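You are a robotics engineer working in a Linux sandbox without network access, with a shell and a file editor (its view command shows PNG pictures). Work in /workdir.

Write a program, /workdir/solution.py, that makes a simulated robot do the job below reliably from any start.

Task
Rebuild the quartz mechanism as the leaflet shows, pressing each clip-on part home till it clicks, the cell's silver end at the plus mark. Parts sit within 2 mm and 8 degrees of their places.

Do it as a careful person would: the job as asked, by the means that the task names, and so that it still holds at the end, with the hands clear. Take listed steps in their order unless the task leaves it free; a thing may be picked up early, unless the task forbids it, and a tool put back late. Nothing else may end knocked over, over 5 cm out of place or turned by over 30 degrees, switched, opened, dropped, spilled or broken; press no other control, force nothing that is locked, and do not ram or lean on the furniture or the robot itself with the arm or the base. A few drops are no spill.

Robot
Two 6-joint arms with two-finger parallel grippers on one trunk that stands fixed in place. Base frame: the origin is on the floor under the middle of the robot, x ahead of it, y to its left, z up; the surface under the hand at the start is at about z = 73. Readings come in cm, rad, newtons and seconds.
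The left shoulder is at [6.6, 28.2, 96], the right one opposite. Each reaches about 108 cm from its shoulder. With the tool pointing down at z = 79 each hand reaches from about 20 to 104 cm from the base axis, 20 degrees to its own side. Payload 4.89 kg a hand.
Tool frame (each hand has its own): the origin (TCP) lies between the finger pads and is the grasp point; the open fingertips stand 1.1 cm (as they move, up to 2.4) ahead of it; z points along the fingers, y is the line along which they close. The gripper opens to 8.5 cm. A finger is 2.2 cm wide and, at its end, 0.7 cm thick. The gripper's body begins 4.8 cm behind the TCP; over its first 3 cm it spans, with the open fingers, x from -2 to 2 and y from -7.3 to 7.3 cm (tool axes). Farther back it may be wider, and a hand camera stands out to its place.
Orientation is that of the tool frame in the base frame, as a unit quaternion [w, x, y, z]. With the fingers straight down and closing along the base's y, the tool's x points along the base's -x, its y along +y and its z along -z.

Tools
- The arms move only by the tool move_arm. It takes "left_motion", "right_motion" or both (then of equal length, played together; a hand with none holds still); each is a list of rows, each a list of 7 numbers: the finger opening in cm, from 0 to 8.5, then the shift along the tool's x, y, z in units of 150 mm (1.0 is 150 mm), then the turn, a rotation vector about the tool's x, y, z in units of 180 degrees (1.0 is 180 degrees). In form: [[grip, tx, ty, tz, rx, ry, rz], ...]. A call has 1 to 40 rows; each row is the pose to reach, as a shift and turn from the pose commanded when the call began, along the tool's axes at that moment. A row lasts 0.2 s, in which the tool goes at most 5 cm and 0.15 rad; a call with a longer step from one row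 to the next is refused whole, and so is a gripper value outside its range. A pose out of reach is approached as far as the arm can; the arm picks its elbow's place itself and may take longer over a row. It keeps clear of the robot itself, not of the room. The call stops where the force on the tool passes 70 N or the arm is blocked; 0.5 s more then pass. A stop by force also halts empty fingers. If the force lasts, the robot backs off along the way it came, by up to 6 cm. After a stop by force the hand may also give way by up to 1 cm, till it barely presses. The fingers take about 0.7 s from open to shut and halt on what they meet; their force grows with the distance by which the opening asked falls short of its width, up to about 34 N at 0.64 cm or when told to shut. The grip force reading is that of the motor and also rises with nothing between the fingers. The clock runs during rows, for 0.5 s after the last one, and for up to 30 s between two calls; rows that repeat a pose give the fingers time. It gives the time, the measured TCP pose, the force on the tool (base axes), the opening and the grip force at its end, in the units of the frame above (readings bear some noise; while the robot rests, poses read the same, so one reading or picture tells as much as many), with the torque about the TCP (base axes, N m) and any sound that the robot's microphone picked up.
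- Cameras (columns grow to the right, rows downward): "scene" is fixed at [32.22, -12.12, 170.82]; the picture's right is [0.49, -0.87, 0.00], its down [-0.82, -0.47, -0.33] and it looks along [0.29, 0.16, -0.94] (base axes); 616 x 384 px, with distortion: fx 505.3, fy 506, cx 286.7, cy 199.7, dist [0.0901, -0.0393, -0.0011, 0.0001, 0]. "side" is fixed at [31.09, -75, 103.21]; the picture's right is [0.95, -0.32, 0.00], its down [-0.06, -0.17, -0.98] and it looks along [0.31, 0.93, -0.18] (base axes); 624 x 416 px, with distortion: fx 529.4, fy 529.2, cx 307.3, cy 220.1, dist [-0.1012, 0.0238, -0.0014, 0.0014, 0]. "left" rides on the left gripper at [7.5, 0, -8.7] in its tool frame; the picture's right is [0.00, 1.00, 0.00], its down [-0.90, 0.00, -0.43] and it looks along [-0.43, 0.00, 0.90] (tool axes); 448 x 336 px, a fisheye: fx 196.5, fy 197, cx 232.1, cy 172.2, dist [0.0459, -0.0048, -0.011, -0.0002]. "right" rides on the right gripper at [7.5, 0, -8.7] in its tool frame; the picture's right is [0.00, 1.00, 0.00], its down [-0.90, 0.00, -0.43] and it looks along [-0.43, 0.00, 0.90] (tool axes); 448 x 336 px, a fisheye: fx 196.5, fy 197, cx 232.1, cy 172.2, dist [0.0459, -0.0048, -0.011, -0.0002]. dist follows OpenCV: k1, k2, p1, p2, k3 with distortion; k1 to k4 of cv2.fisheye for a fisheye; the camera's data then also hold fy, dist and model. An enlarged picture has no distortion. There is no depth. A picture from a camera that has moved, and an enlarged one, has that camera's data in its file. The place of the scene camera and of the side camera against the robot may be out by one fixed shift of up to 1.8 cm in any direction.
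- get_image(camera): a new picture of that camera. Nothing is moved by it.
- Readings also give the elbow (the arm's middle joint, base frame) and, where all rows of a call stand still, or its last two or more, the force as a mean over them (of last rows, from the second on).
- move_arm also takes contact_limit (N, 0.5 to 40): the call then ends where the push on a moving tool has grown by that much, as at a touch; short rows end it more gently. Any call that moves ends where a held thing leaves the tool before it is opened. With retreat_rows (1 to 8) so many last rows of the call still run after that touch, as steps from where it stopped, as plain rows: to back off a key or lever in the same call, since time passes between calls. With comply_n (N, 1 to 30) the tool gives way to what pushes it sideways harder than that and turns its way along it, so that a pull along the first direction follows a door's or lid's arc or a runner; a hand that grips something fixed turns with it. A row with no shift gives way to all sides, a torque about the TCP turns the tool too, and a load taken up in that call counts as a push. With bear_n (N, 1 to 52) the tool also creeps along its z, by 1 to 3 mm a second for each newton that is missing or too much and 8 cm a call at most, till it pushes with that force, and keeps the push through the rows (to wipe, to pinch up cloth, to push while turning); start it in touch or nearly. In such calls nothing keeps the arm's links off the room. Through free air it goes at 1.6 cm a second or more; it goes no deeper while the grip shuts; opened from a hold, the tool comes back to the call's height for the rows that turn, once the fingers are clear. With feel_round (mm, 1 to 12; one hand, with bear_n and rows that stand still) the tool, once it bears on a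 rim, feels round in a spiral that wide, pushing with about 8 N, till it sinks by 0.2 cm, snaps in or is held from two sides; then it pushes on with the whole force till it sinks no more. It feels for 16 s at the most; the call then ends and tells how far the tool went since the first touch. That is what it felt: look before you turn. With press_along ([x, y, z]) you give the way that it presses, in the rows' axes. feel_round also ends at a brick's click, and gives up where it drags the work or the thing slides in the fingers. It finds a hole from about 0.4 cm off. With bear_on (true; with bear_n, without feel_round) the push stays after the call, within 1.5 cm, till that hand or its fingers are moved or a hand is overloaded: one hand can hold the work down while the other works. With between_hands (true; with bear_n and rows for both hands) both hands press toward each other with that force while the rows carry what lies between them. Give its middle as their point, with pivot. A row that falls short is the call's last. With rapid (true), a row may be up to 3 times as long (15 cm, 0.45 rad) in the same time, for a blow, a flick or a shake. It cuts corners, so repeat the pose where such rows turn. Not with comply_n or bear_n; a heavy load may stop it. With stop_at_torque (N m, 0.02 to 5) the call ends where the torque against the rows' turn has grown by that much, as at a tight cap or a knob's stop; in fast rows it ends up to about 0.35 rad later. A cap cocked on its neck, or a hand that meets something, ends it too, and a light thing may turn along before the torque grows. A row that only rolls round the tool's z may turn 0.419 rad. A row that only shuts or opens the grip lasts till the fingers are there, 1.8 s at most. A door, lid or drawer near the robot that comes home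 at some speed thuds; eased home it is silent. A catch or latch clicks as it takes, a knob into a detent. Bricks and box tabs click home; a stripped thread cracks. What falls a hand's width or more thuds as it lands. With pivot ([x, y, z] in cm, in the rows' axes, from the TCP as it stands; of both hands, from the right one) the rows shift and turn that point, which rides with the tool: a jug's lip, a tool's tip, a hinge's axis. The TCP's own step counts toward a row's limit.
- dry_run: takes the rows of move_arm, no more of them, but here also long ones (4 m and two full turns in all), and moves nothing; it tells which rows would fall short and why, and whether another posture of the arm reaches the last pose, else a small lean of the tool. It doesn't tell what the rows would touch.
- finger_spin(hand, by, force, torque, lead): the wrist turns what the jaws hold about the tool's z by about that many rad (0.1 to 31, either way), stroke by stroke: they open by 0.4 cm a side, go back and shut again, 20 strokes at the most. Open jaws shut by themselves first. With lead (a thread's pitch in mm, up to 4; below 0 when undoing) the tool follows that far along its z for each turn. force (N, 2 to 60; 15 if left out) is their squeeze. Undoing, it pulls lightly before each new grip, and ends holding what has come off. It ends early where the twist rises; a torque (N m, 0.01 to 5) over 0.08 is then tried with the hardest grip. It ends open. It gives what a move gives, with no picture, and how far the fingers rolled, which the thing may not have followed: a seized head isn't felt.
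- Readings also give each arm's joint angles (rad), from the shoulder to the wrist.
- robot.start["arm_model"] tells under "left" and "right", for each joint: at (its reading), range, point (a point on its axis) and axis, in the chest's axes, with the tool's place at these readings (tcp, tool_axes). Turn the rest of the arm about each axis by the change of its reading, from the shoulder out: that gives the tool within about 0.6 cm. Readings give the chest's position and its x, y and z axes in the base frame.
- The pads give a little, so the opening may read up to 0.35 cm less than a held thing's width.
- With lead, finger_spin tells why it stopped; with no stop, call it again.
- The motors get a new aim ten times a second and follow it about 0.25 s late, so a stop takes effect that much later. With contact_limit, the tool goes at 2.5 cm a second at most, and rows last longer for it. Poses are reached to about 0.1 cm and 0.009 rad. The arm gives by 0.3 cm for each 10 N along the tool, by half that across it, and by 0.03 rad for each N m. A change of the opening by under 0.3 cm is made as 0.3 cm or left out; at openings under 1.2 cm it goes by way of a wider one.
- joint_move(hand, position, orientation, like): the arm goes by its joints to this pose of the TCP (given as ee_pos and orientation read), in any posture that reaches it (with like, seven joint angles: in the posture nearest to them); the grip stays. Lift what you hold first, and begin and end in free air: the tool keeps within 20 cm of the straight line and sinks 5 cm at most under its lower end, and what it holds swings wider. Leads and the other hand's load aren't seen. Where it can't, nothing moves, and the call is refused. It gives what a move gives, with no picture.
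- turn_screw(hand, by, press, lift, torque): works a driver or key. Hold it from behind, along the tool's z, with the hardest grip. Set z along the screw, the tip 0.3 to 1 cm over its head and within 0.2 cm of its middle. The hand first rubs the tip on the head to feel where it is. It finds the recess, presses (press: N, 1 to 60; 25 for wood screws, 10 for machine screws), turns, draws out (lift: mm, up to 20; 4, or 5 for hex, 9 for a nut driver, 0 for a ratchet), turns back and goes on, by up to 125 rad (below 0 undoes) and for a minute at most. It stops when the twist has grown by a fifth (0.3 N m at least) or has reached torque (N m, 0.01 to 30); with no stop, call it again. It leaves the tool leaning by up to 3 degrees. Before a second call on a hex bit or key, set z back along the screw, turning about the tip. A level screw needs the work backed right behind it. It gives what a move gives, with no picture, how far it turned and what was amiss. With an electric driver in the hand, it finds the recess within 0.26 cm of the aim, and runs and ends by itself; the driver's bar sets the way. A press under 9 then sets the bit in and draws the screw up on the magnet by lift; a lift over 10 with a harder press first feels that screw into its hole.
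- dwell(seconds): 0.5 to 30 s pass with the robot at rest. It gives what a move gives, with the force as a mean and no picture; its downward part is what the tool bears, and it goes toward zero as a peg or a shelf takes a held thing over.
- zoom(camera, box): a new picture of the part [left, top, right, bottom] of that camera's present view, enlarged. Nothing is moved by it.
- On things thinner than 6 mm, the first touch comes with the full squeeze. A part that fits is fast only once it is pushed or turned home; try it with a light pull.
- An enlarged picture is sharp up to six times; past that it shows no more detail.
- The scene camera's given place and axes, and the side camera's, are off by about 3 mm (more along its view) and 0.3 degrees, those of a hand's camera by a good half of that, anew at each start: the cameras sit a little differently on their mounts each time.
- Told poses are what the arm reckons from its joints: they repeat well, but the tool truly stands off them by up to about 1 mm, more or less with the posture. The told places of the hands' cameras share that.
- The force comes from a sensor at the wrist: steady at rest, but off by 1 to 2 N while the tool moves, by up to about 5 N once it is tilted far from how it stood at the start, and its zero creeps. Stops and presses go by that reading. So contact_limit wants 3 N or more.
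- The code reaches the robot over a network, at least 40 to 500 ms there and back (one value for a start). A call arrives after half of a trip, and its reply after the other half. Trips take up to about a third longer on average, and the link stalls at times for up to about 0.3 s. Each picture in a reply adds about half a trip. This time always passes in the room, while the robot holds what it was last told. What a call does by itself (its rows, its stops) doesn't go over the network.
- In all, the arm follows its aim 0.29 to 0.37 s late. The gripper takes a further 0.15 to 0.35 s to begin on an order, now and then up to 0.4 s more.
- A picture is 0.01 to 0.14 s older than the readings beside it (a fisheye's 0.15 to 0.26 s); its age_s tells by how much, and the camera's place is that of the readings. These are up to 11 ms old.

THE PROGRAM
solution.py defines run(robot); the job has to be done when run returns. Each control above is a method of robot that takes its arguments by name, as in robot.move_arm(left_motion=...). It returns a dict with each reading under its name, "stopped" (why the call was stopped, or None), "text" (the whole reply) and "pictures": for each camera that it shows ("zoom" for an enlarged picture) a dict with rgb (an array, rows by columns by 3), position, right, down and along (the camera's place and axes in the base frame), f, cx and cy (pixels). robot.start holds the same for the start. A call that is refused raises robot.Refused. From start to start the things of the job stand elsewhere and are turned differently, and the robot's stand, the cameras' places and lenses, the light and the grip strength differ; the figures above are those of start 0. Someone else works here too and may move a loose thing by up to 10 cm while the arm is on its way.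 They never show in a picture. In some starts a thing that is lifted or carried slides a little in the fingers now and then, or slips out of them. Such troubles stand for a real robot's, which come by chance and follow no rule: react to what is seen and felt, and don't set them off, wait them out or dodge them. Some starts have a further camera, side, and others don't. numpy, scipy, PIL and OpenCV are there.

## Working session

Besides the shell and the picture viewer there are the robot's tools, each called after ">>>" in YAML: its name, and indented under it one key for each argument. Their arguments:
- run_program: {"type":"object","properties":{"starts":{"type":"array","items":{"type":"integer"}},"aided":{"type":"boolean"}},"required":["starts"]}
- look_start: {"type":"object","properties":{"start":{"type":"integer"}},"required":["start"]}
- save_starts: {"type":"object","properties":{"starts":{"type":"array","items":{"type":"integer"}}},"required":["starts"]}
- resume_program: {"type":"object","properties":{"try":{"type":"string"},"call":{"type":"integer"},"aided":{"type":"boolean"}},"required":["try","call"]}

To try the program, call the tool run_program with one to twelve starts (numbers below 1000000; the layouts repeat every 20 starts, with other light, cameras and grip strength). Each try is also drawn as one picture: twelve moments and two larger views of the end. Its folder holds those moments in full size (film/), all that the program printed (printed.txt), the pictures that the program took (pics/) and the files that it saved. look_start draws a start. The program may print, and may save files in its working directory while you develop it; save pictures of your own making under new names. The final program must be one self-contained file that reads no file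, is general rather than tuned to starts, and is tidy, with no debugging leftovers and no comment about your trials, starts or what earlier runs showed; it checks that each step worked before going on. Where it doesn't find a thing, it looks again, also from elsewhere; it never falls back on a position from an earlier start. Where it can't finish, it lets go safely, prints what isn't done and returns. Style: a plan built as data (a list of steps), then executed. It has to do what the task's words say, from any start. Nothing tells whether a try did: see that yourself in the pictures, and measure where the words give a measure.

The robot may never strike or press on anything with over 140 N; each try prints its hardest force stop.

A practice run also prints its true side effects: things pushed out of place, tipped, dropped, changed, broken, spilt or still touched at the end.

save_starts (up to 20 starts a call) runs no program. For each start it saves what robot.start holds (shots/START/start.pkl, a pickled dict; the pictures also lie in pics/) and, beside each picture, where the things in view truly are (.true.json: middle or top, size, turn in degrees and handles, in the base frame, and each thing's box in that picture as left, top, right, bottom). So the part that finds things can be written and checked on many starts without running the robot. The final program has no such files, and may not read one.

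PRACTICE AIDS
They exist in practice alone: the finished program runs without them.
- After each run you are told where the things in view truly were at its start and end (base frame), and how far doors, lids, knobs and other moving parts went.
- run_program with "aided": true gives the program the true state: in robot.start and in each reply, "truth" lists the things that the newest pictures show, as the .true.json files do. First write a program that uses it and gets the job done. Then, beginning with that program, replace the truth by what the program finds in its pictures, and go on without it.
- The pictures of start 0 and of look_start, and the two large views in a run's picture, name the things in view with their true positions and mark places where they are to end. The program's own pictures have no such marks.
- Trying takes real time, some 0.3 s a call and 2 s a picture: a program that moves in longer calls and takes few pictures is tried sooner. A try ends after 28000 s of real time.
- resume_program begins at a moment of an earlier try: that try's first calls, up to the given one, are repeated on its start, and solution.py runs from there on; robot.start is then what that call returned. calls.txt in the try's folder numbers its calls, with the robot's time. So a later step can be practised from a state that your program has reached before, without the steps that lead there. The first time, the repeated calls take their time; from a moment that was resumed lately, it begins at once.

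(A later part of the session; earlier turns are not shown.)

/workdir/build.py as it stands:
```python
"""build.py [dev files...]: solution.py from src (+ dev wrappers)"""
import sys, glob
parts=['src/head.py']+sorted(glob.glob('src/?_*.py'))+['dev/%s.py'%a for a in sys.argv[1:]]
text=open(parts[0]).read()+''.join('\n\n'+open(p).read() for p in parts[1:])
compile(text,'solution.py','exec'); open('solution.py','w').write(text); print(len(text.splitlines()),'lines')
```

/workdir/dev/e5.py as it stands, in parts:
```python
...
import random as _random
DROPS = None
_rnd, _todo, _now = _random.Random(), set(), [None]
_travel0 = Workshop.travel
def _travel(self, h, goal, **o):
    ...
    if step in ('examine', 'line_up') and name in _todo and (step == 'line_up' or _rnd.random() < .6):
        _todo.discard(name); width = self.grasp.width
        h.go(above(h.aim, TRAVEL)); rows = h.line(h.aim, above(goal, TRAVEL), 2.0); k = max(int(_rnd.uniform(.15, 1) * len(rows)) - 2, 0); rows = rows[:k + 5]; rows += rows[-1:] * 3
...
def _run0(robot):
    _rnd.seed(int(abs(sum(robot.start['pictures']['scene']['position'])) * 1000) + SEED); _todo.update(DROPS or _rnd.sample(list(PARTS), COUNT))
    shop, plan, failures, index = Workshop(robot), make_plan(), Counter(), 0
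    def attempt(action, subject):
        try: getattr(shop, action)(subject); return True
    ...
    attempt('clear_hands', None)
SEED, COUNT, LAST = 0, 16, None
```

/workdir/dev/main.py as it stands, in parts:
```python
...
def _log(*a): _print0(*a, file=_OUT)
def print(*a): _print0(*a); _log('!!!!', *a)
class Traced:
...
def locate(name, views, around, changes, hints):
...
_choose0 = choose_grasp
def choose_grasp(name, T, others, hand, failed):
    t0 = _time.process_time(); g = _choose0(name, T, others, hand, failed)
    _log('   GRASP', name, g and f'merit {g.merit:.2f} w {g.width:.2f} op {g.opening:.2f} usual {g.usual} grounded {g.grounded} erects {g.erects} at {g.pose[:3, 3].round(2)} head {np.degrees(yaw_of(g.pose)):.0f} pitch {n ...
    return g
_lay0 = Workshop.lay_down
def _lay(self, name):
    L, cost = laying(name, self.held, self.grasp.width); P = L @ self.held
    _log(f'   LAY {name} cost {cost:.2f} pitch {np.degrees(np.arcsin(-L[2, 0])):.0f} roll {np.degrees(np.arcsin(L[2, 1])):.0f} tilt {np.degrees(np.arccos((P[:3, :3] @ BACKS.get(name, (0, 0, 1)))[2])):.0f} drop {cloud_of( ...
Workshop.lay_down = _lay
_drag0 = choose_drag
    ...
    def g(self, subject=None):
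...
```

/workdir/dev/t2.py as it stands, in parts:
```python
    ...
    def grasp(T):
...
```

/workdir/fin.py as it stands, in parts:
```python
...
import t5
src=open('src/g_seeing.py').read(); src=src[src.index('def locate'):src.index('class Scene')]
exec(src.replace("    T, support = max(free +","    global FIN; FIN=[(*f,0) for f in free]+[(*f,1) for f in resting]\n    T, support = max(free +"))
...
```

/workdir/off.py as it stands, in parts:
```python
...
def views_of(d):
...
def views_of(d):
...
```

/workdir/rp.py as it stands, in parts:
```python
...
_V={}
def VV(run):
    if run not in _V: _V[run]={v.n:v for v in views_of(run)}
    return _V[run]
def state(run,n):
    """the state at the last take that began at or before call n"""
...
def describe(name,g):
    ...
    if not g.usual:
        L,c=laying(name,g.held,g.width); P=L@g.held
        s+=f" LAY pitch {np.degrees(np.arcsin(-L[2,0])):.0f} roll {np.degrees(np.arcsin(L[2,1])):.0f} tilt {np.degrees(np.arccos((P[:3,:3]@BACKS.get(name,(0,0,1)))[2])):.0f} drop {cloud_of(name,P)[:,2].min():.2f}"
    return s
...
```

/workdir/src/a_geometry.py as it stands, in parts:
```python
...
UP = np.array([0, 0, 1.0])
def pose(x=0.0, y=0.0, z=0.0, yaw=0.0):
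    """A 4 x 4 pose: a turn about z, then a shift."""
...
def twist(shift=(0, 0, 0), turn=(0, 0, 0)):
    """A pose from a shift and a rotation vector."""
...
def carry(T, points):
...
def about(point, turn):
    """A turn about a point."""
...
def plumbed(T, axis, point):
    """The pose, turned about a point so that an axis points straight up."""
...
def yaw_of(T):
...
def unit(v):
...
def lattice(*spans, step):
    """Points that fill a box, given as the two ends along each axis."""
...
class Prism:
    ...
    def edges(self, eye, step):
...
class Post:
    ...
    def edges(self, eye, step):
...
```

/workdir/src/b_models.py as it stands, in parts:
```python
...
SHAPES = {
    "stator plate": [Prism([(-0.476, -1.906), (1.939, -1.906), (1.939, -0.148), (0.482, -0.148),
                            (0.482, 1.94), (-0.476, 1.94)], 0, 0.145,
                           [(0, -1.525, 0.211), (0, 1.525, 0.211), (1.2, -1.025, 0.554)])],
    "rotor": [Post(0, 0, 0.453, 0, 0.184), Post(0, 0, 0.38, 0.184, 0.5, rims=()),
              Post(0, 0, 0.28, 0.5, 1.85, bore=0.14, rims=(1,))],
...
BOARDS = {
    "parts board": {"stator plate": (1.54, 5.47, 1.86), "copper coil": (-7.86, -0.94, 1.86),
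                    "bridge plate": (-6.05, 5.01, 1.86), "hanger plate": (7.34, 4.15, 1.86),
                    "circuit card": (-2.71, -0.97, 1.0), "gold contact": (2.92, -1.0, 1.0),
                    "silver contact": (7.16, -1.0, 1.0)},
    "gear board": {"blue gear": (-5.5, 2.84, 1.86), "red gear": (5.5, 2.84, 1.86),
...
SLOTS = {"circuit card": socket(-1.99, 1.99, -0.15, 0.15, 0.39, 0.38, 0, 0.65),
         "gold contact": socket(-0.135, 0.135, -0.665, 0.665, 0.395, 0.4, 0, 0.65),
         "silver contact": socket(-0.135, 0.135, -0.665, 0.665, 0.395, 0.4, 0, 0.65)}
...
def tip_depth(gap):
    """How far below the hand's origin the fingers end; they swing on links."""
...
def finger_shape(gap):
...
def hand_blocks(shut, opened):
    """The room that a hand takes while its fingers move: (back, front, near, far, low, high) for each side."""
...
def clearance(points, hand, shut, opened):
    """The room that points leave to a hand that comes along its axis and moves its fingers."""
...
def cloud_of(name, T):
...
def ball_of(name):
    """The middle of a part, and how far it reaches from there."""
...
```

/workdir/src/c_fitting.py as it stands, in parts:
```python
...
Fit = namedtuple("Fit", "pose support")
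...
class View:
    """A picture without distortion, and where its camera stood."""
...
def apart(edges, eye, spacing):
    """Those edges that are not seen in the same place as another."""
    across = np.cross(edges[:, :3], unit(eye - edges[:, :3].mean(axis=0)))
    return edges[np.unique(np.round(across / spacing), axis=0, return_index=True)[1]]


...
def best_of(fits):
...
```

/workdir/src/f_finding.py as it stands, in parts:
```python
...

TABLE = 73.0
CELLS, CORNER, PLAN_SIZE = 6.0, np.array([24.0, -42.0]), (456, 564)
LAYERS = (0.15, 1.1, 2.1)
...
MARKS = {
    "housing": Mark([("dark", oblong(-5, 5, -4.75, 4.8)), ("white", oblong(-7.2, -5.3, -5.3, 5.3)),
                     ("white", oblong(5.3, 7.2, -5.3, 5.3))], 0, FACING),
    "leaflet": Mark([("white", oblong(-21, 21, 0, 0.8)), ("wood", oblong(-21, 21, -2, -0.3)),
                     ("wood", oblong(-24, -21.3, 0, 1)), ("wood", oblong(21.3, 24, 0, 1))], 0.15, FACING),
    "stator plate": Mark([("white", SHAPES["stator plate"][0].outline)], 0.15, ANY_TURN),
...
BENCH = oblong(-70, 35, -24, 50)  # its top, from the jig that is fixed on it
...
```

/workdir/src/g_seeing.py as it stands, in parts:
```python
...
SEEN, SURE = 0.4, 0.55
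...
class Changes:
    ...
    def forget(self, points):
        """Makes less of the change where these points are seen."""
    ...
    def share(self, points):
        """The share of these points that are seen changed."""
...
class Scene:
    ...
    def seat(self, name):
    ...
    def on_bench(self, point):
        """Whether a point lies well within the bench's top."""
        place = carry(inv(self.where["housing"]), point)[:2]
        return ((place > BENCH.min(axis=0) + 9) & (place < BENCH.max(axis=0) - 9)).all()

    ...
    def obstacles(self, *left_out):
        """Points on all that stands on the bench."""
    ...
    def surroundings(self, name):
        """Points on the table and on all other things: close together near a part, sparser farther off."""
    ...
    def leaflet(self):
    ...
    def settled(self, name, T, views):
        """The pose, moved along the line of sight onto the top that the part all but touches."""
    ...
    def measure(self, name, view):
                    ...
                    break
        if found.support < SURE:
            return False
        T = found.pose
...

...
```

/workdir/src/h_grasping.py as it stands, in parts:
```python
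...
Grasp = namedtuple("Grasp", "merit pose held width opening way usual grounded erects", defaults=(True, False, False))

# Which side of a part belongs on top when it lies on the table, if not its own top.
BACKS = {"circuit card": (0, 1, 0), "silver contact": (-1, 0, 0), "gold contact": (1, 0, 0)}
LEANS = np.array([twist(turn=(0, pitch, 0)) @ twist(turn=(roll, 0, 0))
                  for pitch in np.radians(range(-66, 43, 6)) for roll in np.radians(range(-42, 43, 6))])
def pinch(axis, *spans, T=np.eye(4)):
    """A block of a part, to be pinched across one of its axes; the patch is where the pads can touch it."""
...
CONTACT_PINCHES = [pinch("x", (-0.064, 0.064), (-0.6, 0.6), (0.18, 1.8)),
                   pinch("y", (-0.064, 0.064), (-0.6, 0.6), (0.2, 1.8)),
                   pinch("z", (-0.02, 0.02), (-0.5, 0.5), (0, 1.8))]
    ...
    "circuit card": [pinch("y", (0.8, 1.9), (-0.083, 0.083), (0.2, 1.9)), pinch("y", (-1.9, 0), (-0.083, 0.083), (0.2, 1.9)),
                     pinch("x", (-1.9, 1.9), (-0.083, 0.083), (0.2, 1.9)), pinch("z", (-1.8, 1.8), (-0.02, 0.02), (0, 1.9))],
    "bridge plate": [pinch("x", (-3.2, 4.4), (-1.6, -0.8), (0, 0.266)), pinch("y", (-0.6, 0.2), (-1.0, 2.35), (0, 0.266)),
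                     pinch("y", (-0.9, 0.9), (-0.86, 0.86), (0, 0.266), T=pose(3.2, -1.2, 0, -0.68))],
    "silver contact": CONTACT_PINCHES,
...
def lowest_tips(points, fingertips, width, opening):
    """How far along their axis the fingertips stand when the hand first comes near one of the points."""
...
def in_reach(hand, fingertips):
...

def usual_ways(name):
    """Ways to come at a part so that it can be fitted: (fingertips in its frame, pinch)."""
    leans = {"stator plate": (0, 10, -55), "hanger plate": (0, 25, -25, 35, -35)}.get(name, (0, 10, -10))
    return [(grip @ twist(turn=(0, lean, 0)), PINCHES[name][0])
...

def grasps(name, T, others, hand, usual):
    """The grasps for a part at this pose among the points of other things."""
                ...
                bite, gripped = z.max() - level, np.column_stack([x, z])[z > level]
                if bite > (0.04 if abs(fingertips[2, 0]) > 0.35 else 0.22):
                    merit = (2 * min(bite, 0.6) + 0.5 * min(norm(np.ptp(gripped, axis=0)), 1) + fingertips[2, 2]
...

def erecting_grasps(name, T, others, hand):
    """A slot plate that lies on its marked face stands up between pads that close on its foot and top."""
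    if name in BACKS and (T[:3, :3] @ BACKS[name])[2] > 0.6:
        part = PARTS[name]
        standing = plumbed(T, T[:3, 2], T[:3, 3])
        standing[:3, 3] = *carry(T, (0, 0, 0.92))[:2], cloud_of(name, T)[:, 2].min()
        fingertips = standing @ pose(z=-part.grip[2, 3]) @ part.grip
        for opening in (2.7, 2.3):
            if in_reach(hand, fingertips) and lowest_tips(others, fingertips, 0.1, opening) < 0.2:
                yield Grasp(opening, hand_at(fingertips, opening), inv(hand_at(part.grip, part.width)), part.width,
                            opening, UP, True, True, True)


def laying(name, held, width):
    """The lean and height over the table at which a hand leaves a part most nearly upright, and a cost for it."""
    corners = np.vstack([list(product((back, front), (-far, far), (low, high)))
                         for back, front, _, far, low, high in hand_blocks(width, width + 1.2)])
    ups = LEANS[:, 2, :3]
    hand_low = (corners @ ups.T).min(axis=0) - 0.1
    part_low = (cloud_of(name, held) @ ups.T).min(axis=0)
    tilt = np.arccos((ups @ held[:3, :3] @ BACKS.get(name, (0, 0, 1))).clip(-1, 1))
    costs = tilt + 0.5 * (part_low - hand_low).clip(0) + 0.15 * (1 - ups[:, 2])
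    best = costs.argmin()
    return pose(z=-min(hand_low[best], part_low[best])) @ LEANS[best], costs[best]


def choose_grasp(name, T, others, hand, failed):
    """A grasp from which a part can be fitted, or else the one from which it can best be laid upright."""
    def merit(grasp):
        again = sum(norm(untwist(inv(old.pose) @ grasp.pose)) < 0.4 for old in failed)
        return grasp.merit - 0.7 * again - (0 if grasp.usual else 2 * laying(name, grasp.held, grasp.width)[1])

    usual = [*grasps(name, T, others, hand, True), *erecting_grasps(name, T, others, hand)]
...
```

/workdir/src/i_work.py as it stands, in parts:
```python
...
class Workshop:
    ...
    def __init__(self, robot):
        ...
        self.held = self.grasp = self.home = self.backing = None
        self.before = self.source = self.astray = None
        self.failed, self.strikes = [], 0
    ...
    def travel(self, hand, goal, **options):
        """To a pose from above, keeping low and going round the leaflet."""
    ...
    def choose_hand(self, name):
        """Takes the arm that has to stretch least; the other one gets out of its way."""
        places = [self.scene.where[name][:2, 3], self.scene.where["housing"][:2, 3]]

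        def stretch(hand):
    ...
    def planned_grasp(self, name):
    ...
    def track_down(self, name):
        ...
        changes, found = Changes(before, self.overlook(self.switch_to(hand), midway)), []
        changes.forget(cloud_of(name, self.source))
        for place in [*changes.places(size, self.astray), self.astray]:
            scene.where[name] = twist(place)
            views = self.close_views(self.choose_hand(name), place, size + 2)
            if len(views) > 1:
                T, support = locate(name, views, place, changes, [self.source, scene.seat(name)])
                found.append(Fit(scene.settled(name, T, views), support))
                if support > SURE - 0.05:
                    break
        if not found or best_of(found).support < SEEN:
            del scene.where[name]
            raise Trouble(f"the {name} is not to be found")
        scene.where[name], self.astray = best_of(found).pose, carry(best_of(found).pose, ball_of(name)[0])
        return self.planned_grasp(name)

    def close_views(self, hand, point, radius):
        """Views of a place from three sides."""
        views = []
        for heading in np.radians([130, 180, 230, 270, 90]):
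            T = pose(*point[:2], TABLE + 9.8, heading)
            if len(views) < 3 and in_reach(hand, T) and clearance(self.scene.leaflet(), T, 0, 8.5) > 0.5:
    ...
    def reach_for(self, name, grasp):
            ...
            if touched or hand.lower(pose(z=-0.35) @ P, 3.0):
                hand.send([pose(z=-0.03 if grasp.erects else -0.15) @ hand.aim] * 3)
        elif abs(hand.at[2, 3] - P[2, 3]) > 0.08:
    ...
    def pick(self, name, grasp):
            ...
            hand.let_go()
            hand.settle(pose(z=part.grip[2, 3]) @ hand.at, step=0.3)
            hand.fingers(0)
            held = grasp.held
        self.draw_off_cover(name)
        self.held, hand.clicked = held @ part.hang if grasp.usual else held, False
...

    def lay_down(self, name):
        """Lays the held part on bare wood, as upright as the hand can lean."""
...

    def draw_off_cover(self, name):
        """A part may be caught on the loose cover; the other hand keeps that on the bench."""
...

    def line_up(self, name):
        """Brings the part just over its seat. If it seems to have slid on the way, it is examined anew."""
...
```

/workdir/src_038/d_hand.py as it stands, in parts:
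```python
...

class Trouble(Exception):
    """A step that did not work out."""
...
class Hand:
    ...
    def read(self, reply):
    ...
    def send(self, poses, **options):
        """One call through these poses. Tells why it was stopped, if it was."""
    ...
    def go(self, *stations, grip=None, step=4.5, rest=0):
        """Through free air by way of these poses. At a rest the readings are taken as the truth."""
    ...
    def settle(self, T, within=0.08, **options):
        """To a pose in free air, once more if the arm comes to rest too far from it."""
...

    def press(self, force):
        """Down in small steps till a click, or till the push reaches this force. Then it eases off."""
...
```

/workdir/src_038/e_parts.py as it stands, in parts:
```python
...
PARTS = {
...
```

```bash
cd /workdir && cp -r src src_041 && python3 - <<'E'
import pickle,glob,numpy as np
for f in sorted(glob.glob('/workdir/shots/*/start.pkl'))[:20:3]:
    s=pickle.load(open(f,'rb')); print(s['chest position'],s['chest axes'][0],s['arm_model']['left']['point'][0],s['arm_model']['right']['point'][0])
print(s['arm_model']['right'])
E
grep -n "twist_of\|in_reach\|pivot" src/*.py | cut -c1-170
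```

```text
[-0.01, 0.01, 95.99] [1.0, 0.0, 0.0] [6.0, 42.0, 0.0] [6.0, -42.0, 0.0]
[-0.0, 0.01, 96.0] [1.0, 0.0, 0.0] [6.0, 42.0, 0.0] [6.0, -42.0, 0.0]
[0.02, 0.01, 96.01] [1.0, 0.0, 0.0] [6.0, 42.0, 0.0] [6.0, -42.0, 0.0]
[0.01, -0.0, 96.0] [1.0, 0.0004, 0.0] [6.0, 42.0, 0.0] [6.0, -42.0, 0.0]
[-0.0, 0.01, 96.01] [1.0, 0.0004, 0.0] [6.0, 42.0, 0.0] [6.0, -42.0, 0.0]
[-0.0, -0.02, 96.0] [1.0, 0.0, 0.0] [6.0, 42.0, 0.0] [6.0, -42.0, 0.0]
[-0.01, -0.01, 96.02] [1.0, 0.0, 0.0] [6.0, 42.0, 0.0] [6.0, -42.0, 0.0]
{'at': [0.0014, 0.02112, 0.0, 1.73137, 1.75126, 1.5701, 0.00192], 'range': [[-2.96706, 2.96706], [-1.65806, 1.95477], [0.0, 0.0], [0.03491, 2.86234], [-1.15192, 4.76475], [-2.96706, 2.96706], [-3.05433, 3.05433]], 'point': [[6.0, -42.0, 0.0], [5.98, -28.2, 0.0], [5.98, -28.2, 0.0], [6.9, -41.3, 42.49], [45.45, -41.24, 35.4], [45.43, -28.54, 35.4], [55.42, -28.52, 25.39]], 'axis': [[0.0, 0.0, 1.0], [-0.0014, 1.0, 0.0], [0.0, 0.0, 0.0], [-0.0014, 1.0, 0.0], [0.0014, -1.0, 0.0], [-1.0, -0.0014, 0.0013], [-0.0013, 0.0006, -1.0]], 'slides': [False, False, False, False, False, False, False], 'tcp': [55.4, -28.51, 11.19], 'tool_axes': [[-1.0, 0.0005, 0.0013], [0.0005, 1.0, 0.0006], [-0.0013, 0.0006, -1.0]]}
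src/d_hand.py:22:        self.pivot = np.array(robot.start["arm_model"][side]["point"][0][:2])
src/d_hand.py:41:    def twist_of(self, T):
src/d_hand.py:43:        way = T[:2, 3] - self.pivot
src/d_hand.py:51:            turn += 2 * np.pi * np.round((self.twist_of(end) - self.twist_of(start) - turn) / (2 * np.pi))
src/h_grasping.py:81:def in_reach(hand, fingertips):
src/h_grasping.py:83:    return abs(hand.twist_of(fingertips)) < 2.93 - 0.4 * lean and norm(wrist[:2] - hand.pivot) < 90
src/h_grasping.py:107:        if fingertips[2, 2] < 0.66 or fingertips[2, 0] < -0.6 or not in_reach(hand, fingertips):
src/h_grasping.py:134:            if in_reach(hand, fingertips) and lowest_tips(others, fingertips, 0.1, opening) < 0.2:
src/h_grasping.py:178:                           for P in touches if in_reach(hand, P)), key=lambda pair: pair[0], default=(0, None))
src/i_work.py:45:            return max(norm(place - hand.pivot) for place in places) + 20 * across - 4 * (hand is self.hand)
src/i_work.py:108:            wrist, firmness = abs(hand.twist_of(P)), 2 * abs(P[:3, 1] @ pull) - P[2, 3]
src/i_work.py:159:            if len(views) < 3 and in_reach(hand, T) and clearance(self.scene.leaflet(), T, 0, 8.5) > 0.5:
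src/i_work.py:250:        T = max((T for T in poses if in_reach(hand, T) and hand.sign * T[1, 3] > -12
src/i_work.py:293:            within_reach = norm(spot[:2, 3] - hand.pivot) < 84 and hand.sign * spot[1, 3] > -20
src/i_work.py:294:            if within_reach and clearance(leaflet, spot, 0, 8.5) > 2.5:
```

```bash
cd /workdir && python3 - <<'E'
import re
def sub(f,a,b,n=1):
    s=open('src/'+f).read(); assert s.count(a)>=1,(f,a); assert n==0 or s.count(a)==n,(f,a,s.count(a)); open('src/'+f,'w').write(s.replace(a,b))
def between(f,a,b,new):
    s=open('src/'+f).read(); i=s.index(a); j=s.index(b,i) if b else len(s); open('src/'+f,'w').write(s[:i]+new+s[j:])
between('d_hand.py','    def twist_of','    def line','''    def posture(self, T):
        """The wrist's turn at a pose, from the middle of its range, and its first joint as seen from the shoulder."""
        x, y, z = carry(T, (0, 0, 24.2)) - (*self.pivot, SHOULDER)
        pan = np.arctan2(y, x) + self.sign * np.arcsin(min(13.4 / np.hypot(x, y), 1))
        c, s = np.cos(pan), np.sin(pan)
        link = unit(np.array([[0, 0, c], [0, 0, s], [-c, -s, 0]]) @ T[:3, 2])
        joint = (x, y, z) - 10 * link
        return np.arctan2(link @ T[:3, 1], -link @ T[:3, 0]), (joint[:2] @ (c, s), joint[2])

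    def twist_of(self, T):
        return self.posture(T)[0]

    def reaches(self, T):
        """Whether the arm can come to a pose along the hand's axis, with its wrist well over the table."""
        (turn, (_, height)), (_, joint) = self.posture(T), self.posture(T @ pose(z=7))
        return abs(turn) < 2.93 and np.hypot(*joint) < 80.5 and SHOULDER + height > TABLE + 9

''')
sub('d_hand.py','class Trouble(','TABLE, SHOULDER = 73.0, 96.0\n\n\nclass Trouble(')
sub('f_finding.py','TABLE = 73.0\n','')
sub('d_hand.py','''    def press(self, force):''','''    def bear(self, force):
        """Leans on what it touches with about this force."""
        for _ in range(3):
            if self.force[2] < force - 1.5:
                self.send([pose(z=(self.force[2] - force) / 28) @ self.aim] * 3)

    def press(self, force):''')
between('h_grasping.py','def in_reach','def usual_ways','')
sub('h_grasping.py','not in_reach(hand, fingertips):','not hand.reaches(hand_at(fingertips, 0)):')
sub('h_grasping.py','if in_reach(hand, P))','if hand.reaches(P))')
sub('i_work.py','len(views) < 3 and in_reach(hand, T)','len(views) < 3 and hand.reaches(T)')
sub('h_grasping.py','"stator plate": (0, 10, -55), "hanger plate": (0, 25, -25, 35, -35)}.get(name, (0, 10, -10))','"stator plate": (0, 10)}.get(name, (0, 10, -10))')
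sub('h_grasping.py','pinch("y", (-0.9, 0.9), (-0.86, 0.86), (0, 0.266), T=pose(3.2, -1.2, 0, -0.68))','pinch("y", (-0.7, 0.5), (-0.68, 0.68), (0, 0.266), T=pose(3.1, -1.3, 0, -0.68))')
sub('h_grasping.py','pinch("y", (-0.064, 0.064), (-0.6, 0.6), (0.2, 1.8))','pinch("y", (-0.064, 0.064), (-0.6, 0.6), (0.4, 1.55))')
sub('h_grasping.py','pinch("x", (-1.9, 1.9), (-0.083, 0.083), (0.2, 1.9))','pinch("x", (-1.9, 1.9), (-0.083, 0.083), (0.4, 1.65))')
between('h_grasping.py','# Which side of a part','LEANS =','''Laying = namedtuple("Laying", "cost pose propped")

# The parts that are propped up to be gripped anew, and what in them points up then: slot plates lean
# on the edge of their board, flat plates lie on their blocks.
LEANING = np.array([(0, 0.22, 0.975), (0, -0.22, 0.975)])
PROPPED = {"circuit card": LEANING, "silver contact": LEANING[:, (1, 0, 2)], "gold contact": LEANING[:, (1, 0, 2)],
           "bridge plate": [UP], "hanger plate": [UP]}
THIN, CORNER_PITCH, CORNER_FORCE = 0.2, 0.35, 9.0
''')
sub('h_grasping.py','if bite > (0.04 if abs(fingertips[2, 0]) > 0.35 else 0.22):','if bite > (0.04 if abs(fingertips[2, 0]) > CORNER_PITCH else 0.42 if name in SLOTS else 0.22):')
sub('h_grasping.py','THIN, CORNER_PITCH, CORNER_FORCE = 0.2, 0.35, 9.0','CORNER_PITCH, CORNER_FORCE = 0.35, 9.0  # a thin plate is pinched by the corners of the pads, pressed on the table')
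between('h_grasping.py','def erecting_grasps','def choose_grasp','''def erecting_grasps(name, T, others, hand):
    """A slot plate that leans steeply stands up on its foot between the pads."""
    part, standing = PARTS[name], plumbed(T, T[:3, 2], T[:3, 3])
    fingertips = standing @ pose(z=-part.grip[2, 3]) @ part.grip
    top = carry(inv(fingertips) @ T, (0, 0, 1.85))
    if name in SLOTS and T[2, 2] > 0.7 and abs(top[0] - carry(inv(fingertips), T[:3, 3])[0]) < 0.25:
        for opening in 2 * abs(top[1]) + np.array([1.0, 0.6]):
            level = max(lowest_tips(others, fingertips, part.width, opening) + 0.1, 0.5)
            P = hand_at(fingertips @ pose(z=level), part.width)
            if top[2] - level > 0.25 and hand.reaches(P):
                yield Grasp(3 + opening - level, P, inv(P) @ standing, part.width, opening, UP, erects=True)


def laying(name, held, width):
    """The lean and height over its rest at which a hand leaves a part best."""
    corners = np.vstack([list(product((back, front), (-far, far), (low, high)))
                         for back, front, _, far, low, high in hand_blocks(width, width + 1.2)])
    ups = LEANS[:, 2, :3]
    hand_low = (corners @ ups.T).min(axis=0) - 0.1
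    part_low = (cloud_of(name, held) @ ups.T).min(axis=0)
    stances = [(up, 4, 0.0, True) for up in PROPPED.get(name, [])]
    stances += [(unit(up * (1, 1, 0)), 0.3, 0.7, False) for up in PROPPED[name]] if name in SLOTS else [(UP, 1, 0.5, False)]
    found = []
    for up, weight, extra, propped in stances:
        tilt = np.arccos((ups @ held[:3, :3] @ up).clip(-1, 1))
        costs = extra + weight * tilt + (0.5 + propped) * (part_low - hand_low).clip(0) + 0.15 * (1 - ups[:, 2])
        best = costs.argmin()
        found.append(Laying(costs[best], pose(z=-min(hand_low[best], part_low[best])) @ LEANS[best], propped))
    return min(found, key=lambda way: way.cost)


''')
sub('h_grasping.py','laying(name, grasp.held, grasp.width)[1])','laying(name, grasp.held, grasp.width).cost)')
sub('h_grasping.py','''def grasps(name, T, others, hand, usual):''','''def grasps(name, T, others, hand, usual):''')
sub('i_work.py','''                hand.send([pose(z=-0.03 if grasp.erects else -0.15) @ hand.aim] * 3)''','''                hand.bear(CORNER_FORCE if abs(P[2, 0]) > CORNER_PITCH else 4.0)''')
sub('i_work.py','''            hand.settle(pose(z=part.grip[2, 3]) @ hand.at, step=0.3)
            hand.fingers(0)
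            held = grasp.held
''','''            higher = pose(z=max(hand_at(held @ part.grip, part.width)[2, 3], 0))
            hand.settle(higher @ hand.at, step=0.3)
            hand.fingers(0)
            held = inv(higher) @ held
''')
between('i_work.py','    def lay_down','    def draw_off_cover','''    def props(self, name, lean):
        """The hand's poses that leave a flat plate on its block, or a slot plate against the edge of the board."""
        board, P = self.scene.where["parts board"], lean @ self.held
        if name in SLOTS:
            foot, base = pose(*P[:2, 3], 0, np.arctan2(P[1, 2], P[0, 2])), SHAPES["parts board"][0]
            places = [pose(*corner, 0, np.arctan2(side[0], -side[1])) @ pose(-0.45, -along)
                      for corner, side in zip(base.outline, base.sides) for along in np.arange(2.5, norm(side) - 2)]
        else:
            foot, middle = pose(*P[:2, 3], 0, np.arctan2(-P[0, 1], P[1, 1])), PARTS[name].push[:3, 3]
            places = [pose(*BOARDS["parts board"][name]) @ about(middle, turn * UP) for turn in (0, np.pi)]
        return [board @ place @ inv(foot) @ lean for place in places]

    def lay_down(self, name):
        """Props the held part up for a new grip, or lays it on bare wood as upright as the hand can lean."""
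        hand, scene, (_, midway, _), (middle, size) = self.hand, self.scene, self.before, ball_of(name)
        _, lean, propped = laying(name, self.held, self.grasp.width)
        things = np.vstack([scene.obstacles(name), scene.leaflet()])

        def fits(T):
            return hand.reaches(T) and clearance(things, T, self.grasp.width, self.grasp.width + 1.2) > 0

        def merit(T):
            spot = carry(T @ self.held, middle)
            free = min(norm(clutter[:, :2] - spot[:2], axis=1).min() - size, 4 if poses else 7)
            return free + 3 * min(clearance(clutter, T, 0, 8.5), 2) - 0.1 * norm(spot[:2] - midway[:2])

        poses = [T for T in self.props(name, lean) if fits(T)] if propped else []
        clutter = (things[np.abs(things[:, 2] - TABLE - 1) > 0.01] if poses else things)[::3]
        if poses:
            T = max(poses, key=merit) if name in SLOTS else poses[0]
        else:
            lean = twist(-carry(lean @ self.held, middle) * (1, 1, 0)) @ lean
            spots = [spot for spot in midway + lattice((-24, 24), (-24, 24), (0, 0), step=3)
                     if spot[0] > 38 and hand.sign * spot[1] > -12 and scene.on_bench(spot)]
            T = max(filter(hand.reaches, (pose(x, y, TABLE, heading) @ lean for x, y, _ in spots
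                                          for heading in np.radians([90, 135, 180, 225, 270]))), key=merit)
        self.travel(hand, pose(z=2.2) @ T)
        hand.settle(pose(z=0.8) @ T, 0.1)
        hand.lower(T, 3.0)
        self.laid, self.held = hand.at @ self.held, None
        self.astray = carry(self.laid, middle)
        hand.fingers(min(hand.gap + 1.2, 8.5))
        hand.go(pose(z=0.1) @ hand.aim @ pose(z=2), hand.aim @ pose(z=6), step=1.0)

''')
sub('i_work.py','self.before = self.source = self.astray = None','self.before = self.source = self.astray = self.laid = None')
between('i_work.py','        changes.forget(cloud_of','    def close_views','''        changes.forget(cloud_of(name, self.source))
        places, hints = [*changes.places(size, self.astray), self.astray], [self.source, scene.seat(name)]
        if self.laid is not None:
            places, hints, self.laid = [self.astray, *places[:-1]], [self.laid], None
        for place in places:
            scene.where[name] = twist(place)
            views = self.close_views(self.choose_hand(name), place, size + 2)
            if len(views) > 1:
                T, support = locate(name, views, place, changes, hints)
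                found.append(Fit(scene.settled(name, T, views), support * (0.6 + 0.4 * changes.share(cloud_of(name, T)))))
                if found[-1].support > SEEN + 0.05:
                    break
        if not found or best_of(found).support < SEEN - 0.05:
            del scene.where[name]
            self.astray = None if name in MARKS else self.astray
            raise Trouble(f"the {name} is not to be found")
        scene.where[name], self.astray = best_of(found).pose, carry(best_of(found).pose, ball_of(name)[0])
        return self.planned_grasp(name)

''')
sub('i_work.py','''        places = [self.scene.where[name][:2, 3], self.scene.where["housing"][:2, 3]]
''','''        others = ["housing"] + ["parts board"] * (name in PROPPED and self.astray is not None)
        places = [self.scene.where[thing][:2, 3] for thing in (name, *others)]
''')
sub('g_seeing.py','''        if found.support < SURE:
            return False''','''        if found.support < (SEEN if name in self.board_of else SURE):
            return False''')
sub('g_seeing.py','''        return ((place > BENCH.min(axis=0) + 9) & (place < BENCH.max(axis=0) - 9)).all()''','''        return ((place > BENCH.min(axis=0) + 8) & (place < BENCH.max(axis=0) - 8)).all()''')
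sub('c_fitting.py','''    across = np.cross(edges[:, :3], unit(eye - edges[:, :3].mean(axis=0)))''','''    across = np.cross(edges[:, :3], unit(eye))''')
s=open('dev/main.py').read()
i=s.index("    L, cost = laying"); j=s.index("Workshop.lay_down = _lay")
s=s[:i]+'''    cost, L, propped = laying(name, self.held, self.grasp.width); P = L @ self.held
    _log(f'   LAY {name} cost {cost:.2f} {"PROP" * propped} pitch {np.degrees(np.arcsin(-L[2, 0])):.0f} roll {np.degrees(np.arcsin(L[2, 1])):.0f} tilt {np.degrees(np.arccos(P[2, 2].clip(-1, 1))):.0f} drop {cloud_of(name, P)[:, 2].min():.2f}'); _lay0(self, name)
    _log('   LAY at', self.astray.round(2), 'head', round(np.degrees(yaw_of(self.hand.at))))
'''+s[j:]
s=s.replace("g.width)[1]:.2f}","g.width).cost:.2f}")
open('dev/main.py','w').write(s)
s=open('rp.py').read()
s=s.replace("L,c=laying(name,g.held,g.width); P=L@g.held","c,L,pr=laying(name,g.held,g.width); P=L@g.held").replace("(P[:3,:3]@BACKS.get(name,(0,0,1)))[2]","P[2,2].clip(-1,1)").replace('f" LAY pitch','f" LAY {\'P\'*pr} c{c:.2f} pitch')
open('rp.py','w').write(s)
E
cat > r7.py <<'E'
"""planner on the located poses of a run"""
import sys
from rp import *
run=sys.argv[1]; F=[f for f in pickle.load(open(f'runs/{run}/fits.pkl','rb')) if f[0]<0]; last=None
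for i,name,T,ns,_ in F:
    if not any(a in name for a in sys.argv[2:]): continue
    key=(name,round(T[2,2],1),round(T[2,3]))
    if key==last: continue
    last=key; sc,hands,rest,v=state(run,-i); V=[VV(run)[n] for n in ns]; T=sc.settled(name,T,V); sc.where[name]=T; t0=time.time()
    h=hands[V[0].side=='left']; g=choose_grasp(name,T,sc.surroundings(name),h,[])
    s=describe(name,g)
    if g and not g.usual: s+=f' zc {carry(inv(g.held),(1.1*np.sign(-g.pose[2,0]),0,-tip_depth(g.width))).round(2)}'
    print(-i,name,T[:3,3].round(1),round(np.degrees(np.arccos(T[2,2].clip(-1,1)))),s,f'{time.time()-t0:.0f}s',flush=True)
E
python3 r7.py 041_start0 card contact hanger bridge stator rotor & python3 r7.py 041_start4 card hanger stator; wait
```

```text
46 stator plate [64.9 -8.2 74.6] 18 m2.08 w2.42 op3.3 G pitch -30 roll 1 LAY  c0.64 pitch -48 roll 0 tilt 0 drop 0.19 zc [ 0.73 -0.33 -0.09] 1s
66 stator plate [ 75.7 -12.7  73. ] 0 m1.79 w0.96 op1.9 UG pitch 25 roll -0 0s
130 rotor [56.2 10.8 73.5] 96 m1.68 w0.56 op1.5 G pitch 24 roll -9 LAY  c1.03 pitch -60 roll 0 tilt 12 drop 0.50 zc [0.08 0.   1.46] 3s
175 rotor [51.4 -3.7 73. ] 0 m3.33 w0.56 op1.5 U pitch 0 roll 0 0s
317 circuit card [54.1 -6.  74.1] 102 m3.14 w1.90 op2.8  pitch -6 roll 12 LAY  c0.77 pitch -12 roll 0 tilt 90 drop -0.00 zc [-1.57 -0.5   0.95] 442s
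339 circuit card [53.9 -6.  73.9] 96 m2.92 w1.90 op2.8  pitch 5 roll -6 LAY  c0.76 pitch 18 roll 0 tilt 90 drop 0.05 zc [-1.82 -0.45  0.95] 0s
451 circuit card [51.2 -0.7 73. ] 77 m2.52 w3.80 op4.7  pitch -29 roll -0 LAY P c0.20 pitch 36 roll 0 tilt 12 drop 0.02 zc [-0.   -0.27  1.46] 0s
740 bridge plate [59.7 15.5 73.4] 8 m2.29 w7.60 op8.5 G pitch 6 roll 4 LAY P c0.09 pitch -0 roll 0 tilt 0 drop 0.06 zc [ 0.6  -1.42  0.04] 0s
1094 silver contact [73.9  5.5 74.8] 180 m3.35 w0.13 op1.0  pitch 12 roll -0 LAY  c1.02 pitch -6 roll -36 tilt 140 drop 0.01 zc [0.   2.08 1.31] 0s
1115 silver contact [ 51.8 -12.   73. ] 84 m2.00 w1.20 op2.1 G pitch -36 roll -0 LAY P c0.18 pitch 36 roll 0 tilt 12 drop 0.01 zc [ 0.15 -0.    1.44] 0s
1246 gold contact [64.9 -3.7 73.1] 85 m1.89 w1.20 op2.1 G pitch -37 roll 1 LAY P c0.16 pitch 36 roll 0 tilt 12 drop -0.00 zc [-0.13  0.    1.47] 0s
1287 gold contact [ 75.9 -16.8  73.1] 90 m1.68 w1.20 op2.1 G pitch 30 roll -0 LAY P c0.70 pitch -48 roll 0 tilt 12 drop 0.34 zc [0.04 0.   1.43] 0s
1419 hanger plate [ 67.4 -13.9  74. ] 0 m1.92 w3.00 op3.9 G pitch 24 roll 0 LAY P c0.18 pitch 24 roll 0 tilt 0 drop 0.11 zc [-0.26  1.   -0.01] 0s
1441 hanger plate [50.6  7.  73. ] 0 m1.78 w3.00 op3.9 G pitch -24 roll 0 LAY P c0.13 pitch -24 roll 0 tilt 0 drop 0.08 zc [-0.   -0.39  0.02] 0sbash: 13829 Killed                     python3 r7.py 041_start4 card hanger stator
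```

```bash
cd /workdir && python3 - <<'E'
s=open('rp.py').read()
s=s.replace('''    if run not in _V: _V[run]={v.n:v for v in views_of(run)}
    return _V[run]''','''    if run not in _V: _V[run]=Lazy(run)
    return _V[run]
class Lazy:
    def __init__(s,run):
        d=f'/workdir/runs/{run}'; log=pickle.load(open(d+'/views.pkl','rb')); fs=sorted(glob.glob(d+'/pics/*_zoom.png'),key=lambda f:int(f.split('/')[-1].split('_')[0]))
        s.d={l['n']:(l,f) for l,f in zip(log,fs[:len(log)])}
    def __getitem__(s,n):
        l,f=s.d[n]; v=View(dict(rgb=np.array(Image.open(f).convert('RGB')),f=l['f'],cx=l['c'][0],cy=l['c'][1]),l['camera'],[(finger_shape(l['gap']),l['at'])])
        v.n,v.at,v.gap,v.side,v.finger_row=l['n'],l['at'],l['gap'],l['side'],l.get('row',np.inf); return v''')
open('rp.py','w').write(s)
s=open('src/i_work.py').read()
s=s.replace('''            return free + 3 * min(clearance(clutter, T, 0, 8.5), 2) - 0.1 * norm(spot[:2] - midway[:2])''','''            far = norm(spot[:2] - midway[:2]) + 2 * max(norm(spot[:2] - hand.pivot) - 72, 0)
            return free + 3 * min(clearance(clutter, T, 0, 8.5), 2) - 0.1 * far''')
open('src/i_work.py','w').write(s)
s=open('dev/e5.py').read()
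s=s.replace("DROPS = None\n","").replace("SEED, COUNT, LAST = 0, 16, None\n","SEED, COUNT, LAST, DROPS, ONLY = 0, 16, None, None, None\n")
s=s.replace("_rnd, _todo, _now = _random.Random(), set(), [None]","_rnd, _todo = _random.Random(), []").replace("_todo.discard(name)","_todo.remove(name)").replace("_todo.update(","_todo.extend(")
s=s.replace("    def attempt(action, subject):","    plan = [s for s in plan if not ONLY or s.subject in ONLY or s.subject not in PARTS]\n    def attempt(action, subject):")
s=s.replace(">= 6:",">= 6 + (DROPS or []).count(subject) - 1:")
open('dev/e5.py','w').write(s)
open('dev/f1.py','w').write("DROPS = ['circuit card', 'bridge plate', 'silver contact', 'gold contact', 'hanger plate']; ONLY = DROPS + ['smoky cover']\n")
E
python3 r7.py 041_start4 card hanger stator; python3 build.py main e5 f1
```

```text
46 stator plate [56.1 -6.4 75.1] 0 m1.70 w0.96 op1.9 UG pitch 25 roll -0 0s
106 stator plate [ 71.  -15.6  73. ] 0 m1.79 w0.96 op1.9 UG pitch 25 roll -0 0s
232 circuit card [43.8 -5.4 73. ] 77 m2.41 w3.80 op4.7  pitch -41 roll 0 LAY P c0.15 pitch 24 roll 0 tilt 12 drop -0.00 zc [-0.   -0.25  1.39] 0s
1739 hanger plate [59.8 -9.4 73. ] 0 m1.79 w3.00 op3.9 G pitch -24 roll 0 LAY P c0.13 pitch -24 roll 0 tilt 0 drop 0.08 zc [0.   1.39 0.02] 0s
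2246 lines
```

>>> run_program:
  starts: [0,4,6,2]
  aided: true

```text
start 0: the program ran to its end; ended at 1683 s after 551 calls; force stops 0; side effects: none; picture: runs/042_start0/film.png
truly, at the start (base frame, cm): stator plate middle [68.3, -16.7, 75.0], turned -89.0 degrees; copper coil middle [61.8, -6.7, 75.5], turned -89.0 degrees; rotor middle [56.8, 2.9, 73.9], turned -164.0 degrees; white gear middle [57.9, -0.3, 73.8], turned 29.0 degrees; yellow gear middle [67.0, 23.9, 73.7], turned 88.0 degrees; blue gear middle [55.5, 31.6, 75.5], turned -72.0 degrees; red gear middle [58.9, 21.1, 75.4], turned -72.0 degrees; green gear middle [51.9, 24.6, 75.4], turned -72.0 degrees; circuit card middle [61.6, -11.9, 74.9], turned -89.0 degrees; bridge plate middle [67.7, -9.0, 75.0], turned -89.0 degrees; gold contact middle [61.9, -17.5, 74.9], turned -89.0 degrees; silver contact middle [62.0, -21.8, 74.9], turned -89.0 degrees; smoky cover middle [50.6, 6.2, 74.1], turned -99.0 degrees; setting wheel middle [81.7, -17.5, 73.6], turned 29.0 degrees; hanger plate middle [68.1, -21.8, 75.0], turned -89.0 degrees; red cell middle [42.0, 6.0, 73.7], turned -36.0 degrees
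truly, at the end (base frame, cm): stator plate middle [68.3, -16.7, 75.0], turned -89.0 degrees; copper coil middle [61.8, -6.7, 75.5], turned -89.0 degrees; rotor middle [56.8, 2.9, 73.9], turned -164.0 degrees; white gear middle [57.9, -0.3, 73.8], turned 29.0 degrees; yellow gear middle [67.0, 23.9, 73.7], turned 88.0 degrees; blue gear middle [55.5, 31.6, 75.5], turned -72.0 degrees; red gear middle [58.9, 21.1, 75.4], turned -72.0 degrees; green gear middle [51.9, 24.6, 75.4], turned -72.0 degrees; circuit card middle [64.6, 8.5, 75.5], turned -90.0 degrees; bridge plate middle [62.0, 7.2, 76.6], turned -90.0 degrees; gold contact middle [67.4, 5.1, 75.4], turned -90.0 degrees; silver contact middle [66.7, -4.2, 73.9], turned 91.0 degrees; smoky cover middle [62.3, 7.8, 76.0], turned -90.0 degrees; setting wheel middle [81.7, -17.5, 73.6], turned 29.0 degrees; hanger plate middle [70.5, 7.8, 74.6], turned -90.0 degrees; red cell middle [42.0, 6.0, 73.7], turned -36.0 degrees
GAVE UP silver contact
sim time 1683.0 cpu 477

start 4: the program ran to its end; ended at 1763 s after 637 calls; force stops 0; side effects: none; picture: runs/042_start4/film.png
truly, at the start (base frame, cm): stator plate middle [57.1, -16.6, 75.0], turned -83.0 degrees; copper coil middle [49.5, -7.3, 75.5], turned -83.0 degrees; rotor middle [61.9, 9.6, 73.9], turned 100.0 degrees; white gear middle [64.4, 20.3, 73.8], turned 177.0 degrees; yellow gear middle [31.7, 10.0, 73.7], turned -169.0 degrees; blue gear middle [55.8, 39.4, 75.5], turned -81.0 degrees; red gear middle [57.6, 28.5, 75.4], turned -81.0 degrees; green gear middle [51.2, 33.1, 75.4], turned -81.0 degrees; circuit card middle [49.9, -12.5, 74.9], turned -83.0 degrees; bridge plate middle [55.7, -8.9, 75.0],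 turned -83.0 degrees; gold contact middle [50.8, -18.1, 74.9], turned -83.0 degrees; silver contact middle [51.3, -22.3, 74.9], turned -83.0 degrees; smoky cover middle [39.2, 20.9, 74.1], turned -54.0 degrees; setting wheel middle [38.9, -0.4, 73.6], turned 146.0 degrees; hanger plate middle [57.4, -21.6, 75.0], turned -83.0 degrees; red cell middle [34.7, -16.6, 73.7], turned 45.0 degrees
truly, at the end (base frame, cm): stator plate middle [57.1, -16.5, 75.0], turned -83.0 degrees; copper coil middle [49.5, -7.3, 75.5], turned -83.0 degrees; rotor middle [61.9, 9.6, 73.9], turned 100.0 degrees; white gear middle [64.4, 20.3, 73.8], turned 177.0 degrees; yellow gear middle [31.7, 10.0, 73.7], turned -169.0 degrees; blue gear middle [55.8, 39.4, 75.5], turned -81.0 degrees; red gear middle [57.6, 28.5, 75.4], turned -81.0 degrees; green gear middle [51.2, 33.1, 75.4], turned -81.0 degrees; circuit card middle [46.7, 6.1, 73.2], turned 4.0 degrees; bridge plate middle [52.0, 7.1, 76.6], turned -91.0 degrees; gold contact middle [53.3, -8.9, 74.1], turned 94.0 degrees; silver contact middle [41.0, 1.2, 73.1], turned -32.0 degrees; smoky cover middle [52.2, 7.7, 76.0], turned -90.0 degrees; setting wheel middle [38.9, -0.4, 73.6], turned 146.0 degrees; hanger plate middle [60.4, 7.7, 74.6], turned -90.0 degrees; red cell middle [34.7, -16.6, 73.7], turned 45.0 degrees
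GAVE UP circuit card
GAVE UP silver contact
GAVE UP gold contact
sim time 1763.1 cpu 590

start 6: the program ran to its end; ended at 1831 s after 711 calls; force stops 0; side effects: none; picture: runs/042_start6/film.png
truly, at the start (base frame, cm): stator plate middle [65.2, -17.7, 75.0], turned -87.0 degrees; copper coil middle [58.2, -8.0, 75.5], turned -87.0 degrees; rotor middle [73.6, 0.9, 73.9], turned 68.0 degrees; white gear middle [59.3, 40.5, 73.8], turned 121.0 degrees; yellow gear middle [70.5, 18.5, 73.7], turned -74.0 degrees; blue gear middle [71.2, 38.0, 75.5], turned -91.0 degrees; red gear middle [71.1, 27.0, 75.4], turned -91.0 degrees; green gear middle [65.6, 32.6, 75.4], turned -91.0 degrees; circuit card middle [58.3, -13.2, 74.9], turned -87.0 degrees; bridge plate middle [64.3, -10.0, 75.0], turned -87.0 degrees; gold contact middle [58.8, -18.8, 74.9], turned -87.0 degrees; silver contact middle [59.1, -23.0, 74.9], turned -87.0 degrees; smoky cover middle [52.0, 20.7, 74.1], turned 157.0 degrees; setting wheel middle [75.0, -17.0, 73.6], turned -88.0 degrees; hanger plate middle [65.2, -22.8, 75.0], turned -87.0 degrees; red cell middle [46.6, -5.8, 73.7], turned 124.0 degrees
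truly, at the end (base frame, cm): stator plate middle [66.1, -20.0, 74.2], turned 87.0 degrees; copper coil middle [58.2, -8.0, 75.5], turned -87.0 degrees; rotor middle [73.6, 0.9, 73.9], turned 68.0 degrees; white gear middle [59.3, 40.5, 73.8], turned 121.0 degrees; yellow gear middle [70.5, 18.5, 73.7], turned -74.0 degrees; blue gear middle [71.2, 38.0, 75.5], turned -91.0 degrees; red gear middle [71.1, 27.0, 75.4], turned -91.0 degrees; green gear middle [65.6, 32.6, 75.4], turned -91.0 degrees; circuit card middle [64.6, 8.5, 75.5], turned -90.0 degrees; bridge plate middle [62.0, 7.1, 76.6], turned -90.0 degrees; gold contact middle [67.4, 5.1, 75.4], turned -90.0 degrees; silver contact middle [67.4, 10.4, 75.4], turned -90.0 degrees; smoky cover middle [62.3, 7.7, 76.0], turned -90.0 degrees; setting wheel middle [75.0, -17.0, 73.6], turned -88.0 degrees; hanger plate middle [66.0, -20.3, 74.1], turned -92.0 degrees; red cell middle [46.6, -5.8, 73.7], turned 124.0 degrees
GAVE UP hanger plate
sim time 1830.7 cpu 631

start 2: the program ran to its end; ended at 2034 s after 699 calls; force stops 1, the hardest at 70 N; side effects: none; picture: runs/042_start2/film.png
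truly, at the start (base frame, cm): stator plate middle [53.0, -21.4, 75.0], turned -89.0 degrees; copper coil middle [46.4, -11.4, 75.5], turned -89.0 degrees; rotor middle [44.8, -3.9, 73.9], turned -10.0 degrees; white gear middle [37.0, 10.5, 73.8], turned -54.0 degrees; yellow gear middle [60.9, 26.9, 73.7], turned -63.0 degrees; blue gear middle [46.6, 29.5, 75.5], turned -91.0 degrees; red gear middle [46.5, 18.5, 75.4], turned -91.0 degrees; green gear middle [41.0, 24.0, 75.4], turned -91.0 degrees; circuit card middle [46.2, -16.6, 74.9], turned -89.0 degrees; bridge plate middle [52.4, -13.7, 75.0], turned -89.0 degrees; gold contact middle [46.6, -22.2, 74.9], turned -89.0 degrees; silver contact middle [46.7, -26.5, 74.9], turned -89.0 degrees; smoky cover middle [34.7, -1.8, 74.1], turned -90.0 degrees; setting wheel middle [59.9, -8.2, 73.6], turned 77.0 degrees; hanger plate middle [52.8, -26.5, 75.0], turned -89.0 degrees; red cell middle [33.8, -20.8, 73.7], turned -44.0 degrees
truly, at the end (base frame, cm): stator plate middle [53.0, -21.4, 75.0], turned -89.0 degrees; copper coil middle [46.4, -10.4, 74.5], turned -91.0 degrees; rotor middle [44.8, -3.9, 73.9], turned -10.0 degrees; white gear middle [37.0, 10.5, 73.8], turned -54.0 degrees; yellow gear middle [60.9, 26.9, 73.7], turned -63.0 degrees; blue gear middle [46.6, 29.5, 75.5], turned -91.0 degrees; red gear middle [46.5, 18.5, 75.4], turned -91.0 degrees; green gear middle [41.0, 24.0, 75.4], turned -91.0 degrees; circuit card middle [46.3, -0.3, 73.2], turned -15.0 degrees; bridge plate middle [52.0, 2.2, 76.6], turned -90.0 degrees; gold contact middle [41.8, -29.4, 73.1], turned -69.0 degrees; silver contact middle [56.6, 2.5, 74.6], turned -10.0 degrees; smoky cover middle [52.2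, 2.8, 76.0], turned -90.0 degrees; setting wheel middle [59.9, -8.2, 73.6], turned 77.0 degrees; hanger plate middle [60.4, 2.8, 74.6], turned -90.0 degrees; red cell middle [33.8, -20.8, 73.7], turned -44.0 degrees
GAVE UP circuit card
GAVE UP silver contact
GAVE UP gold contact
sim time 2034.2 cpu 757
```

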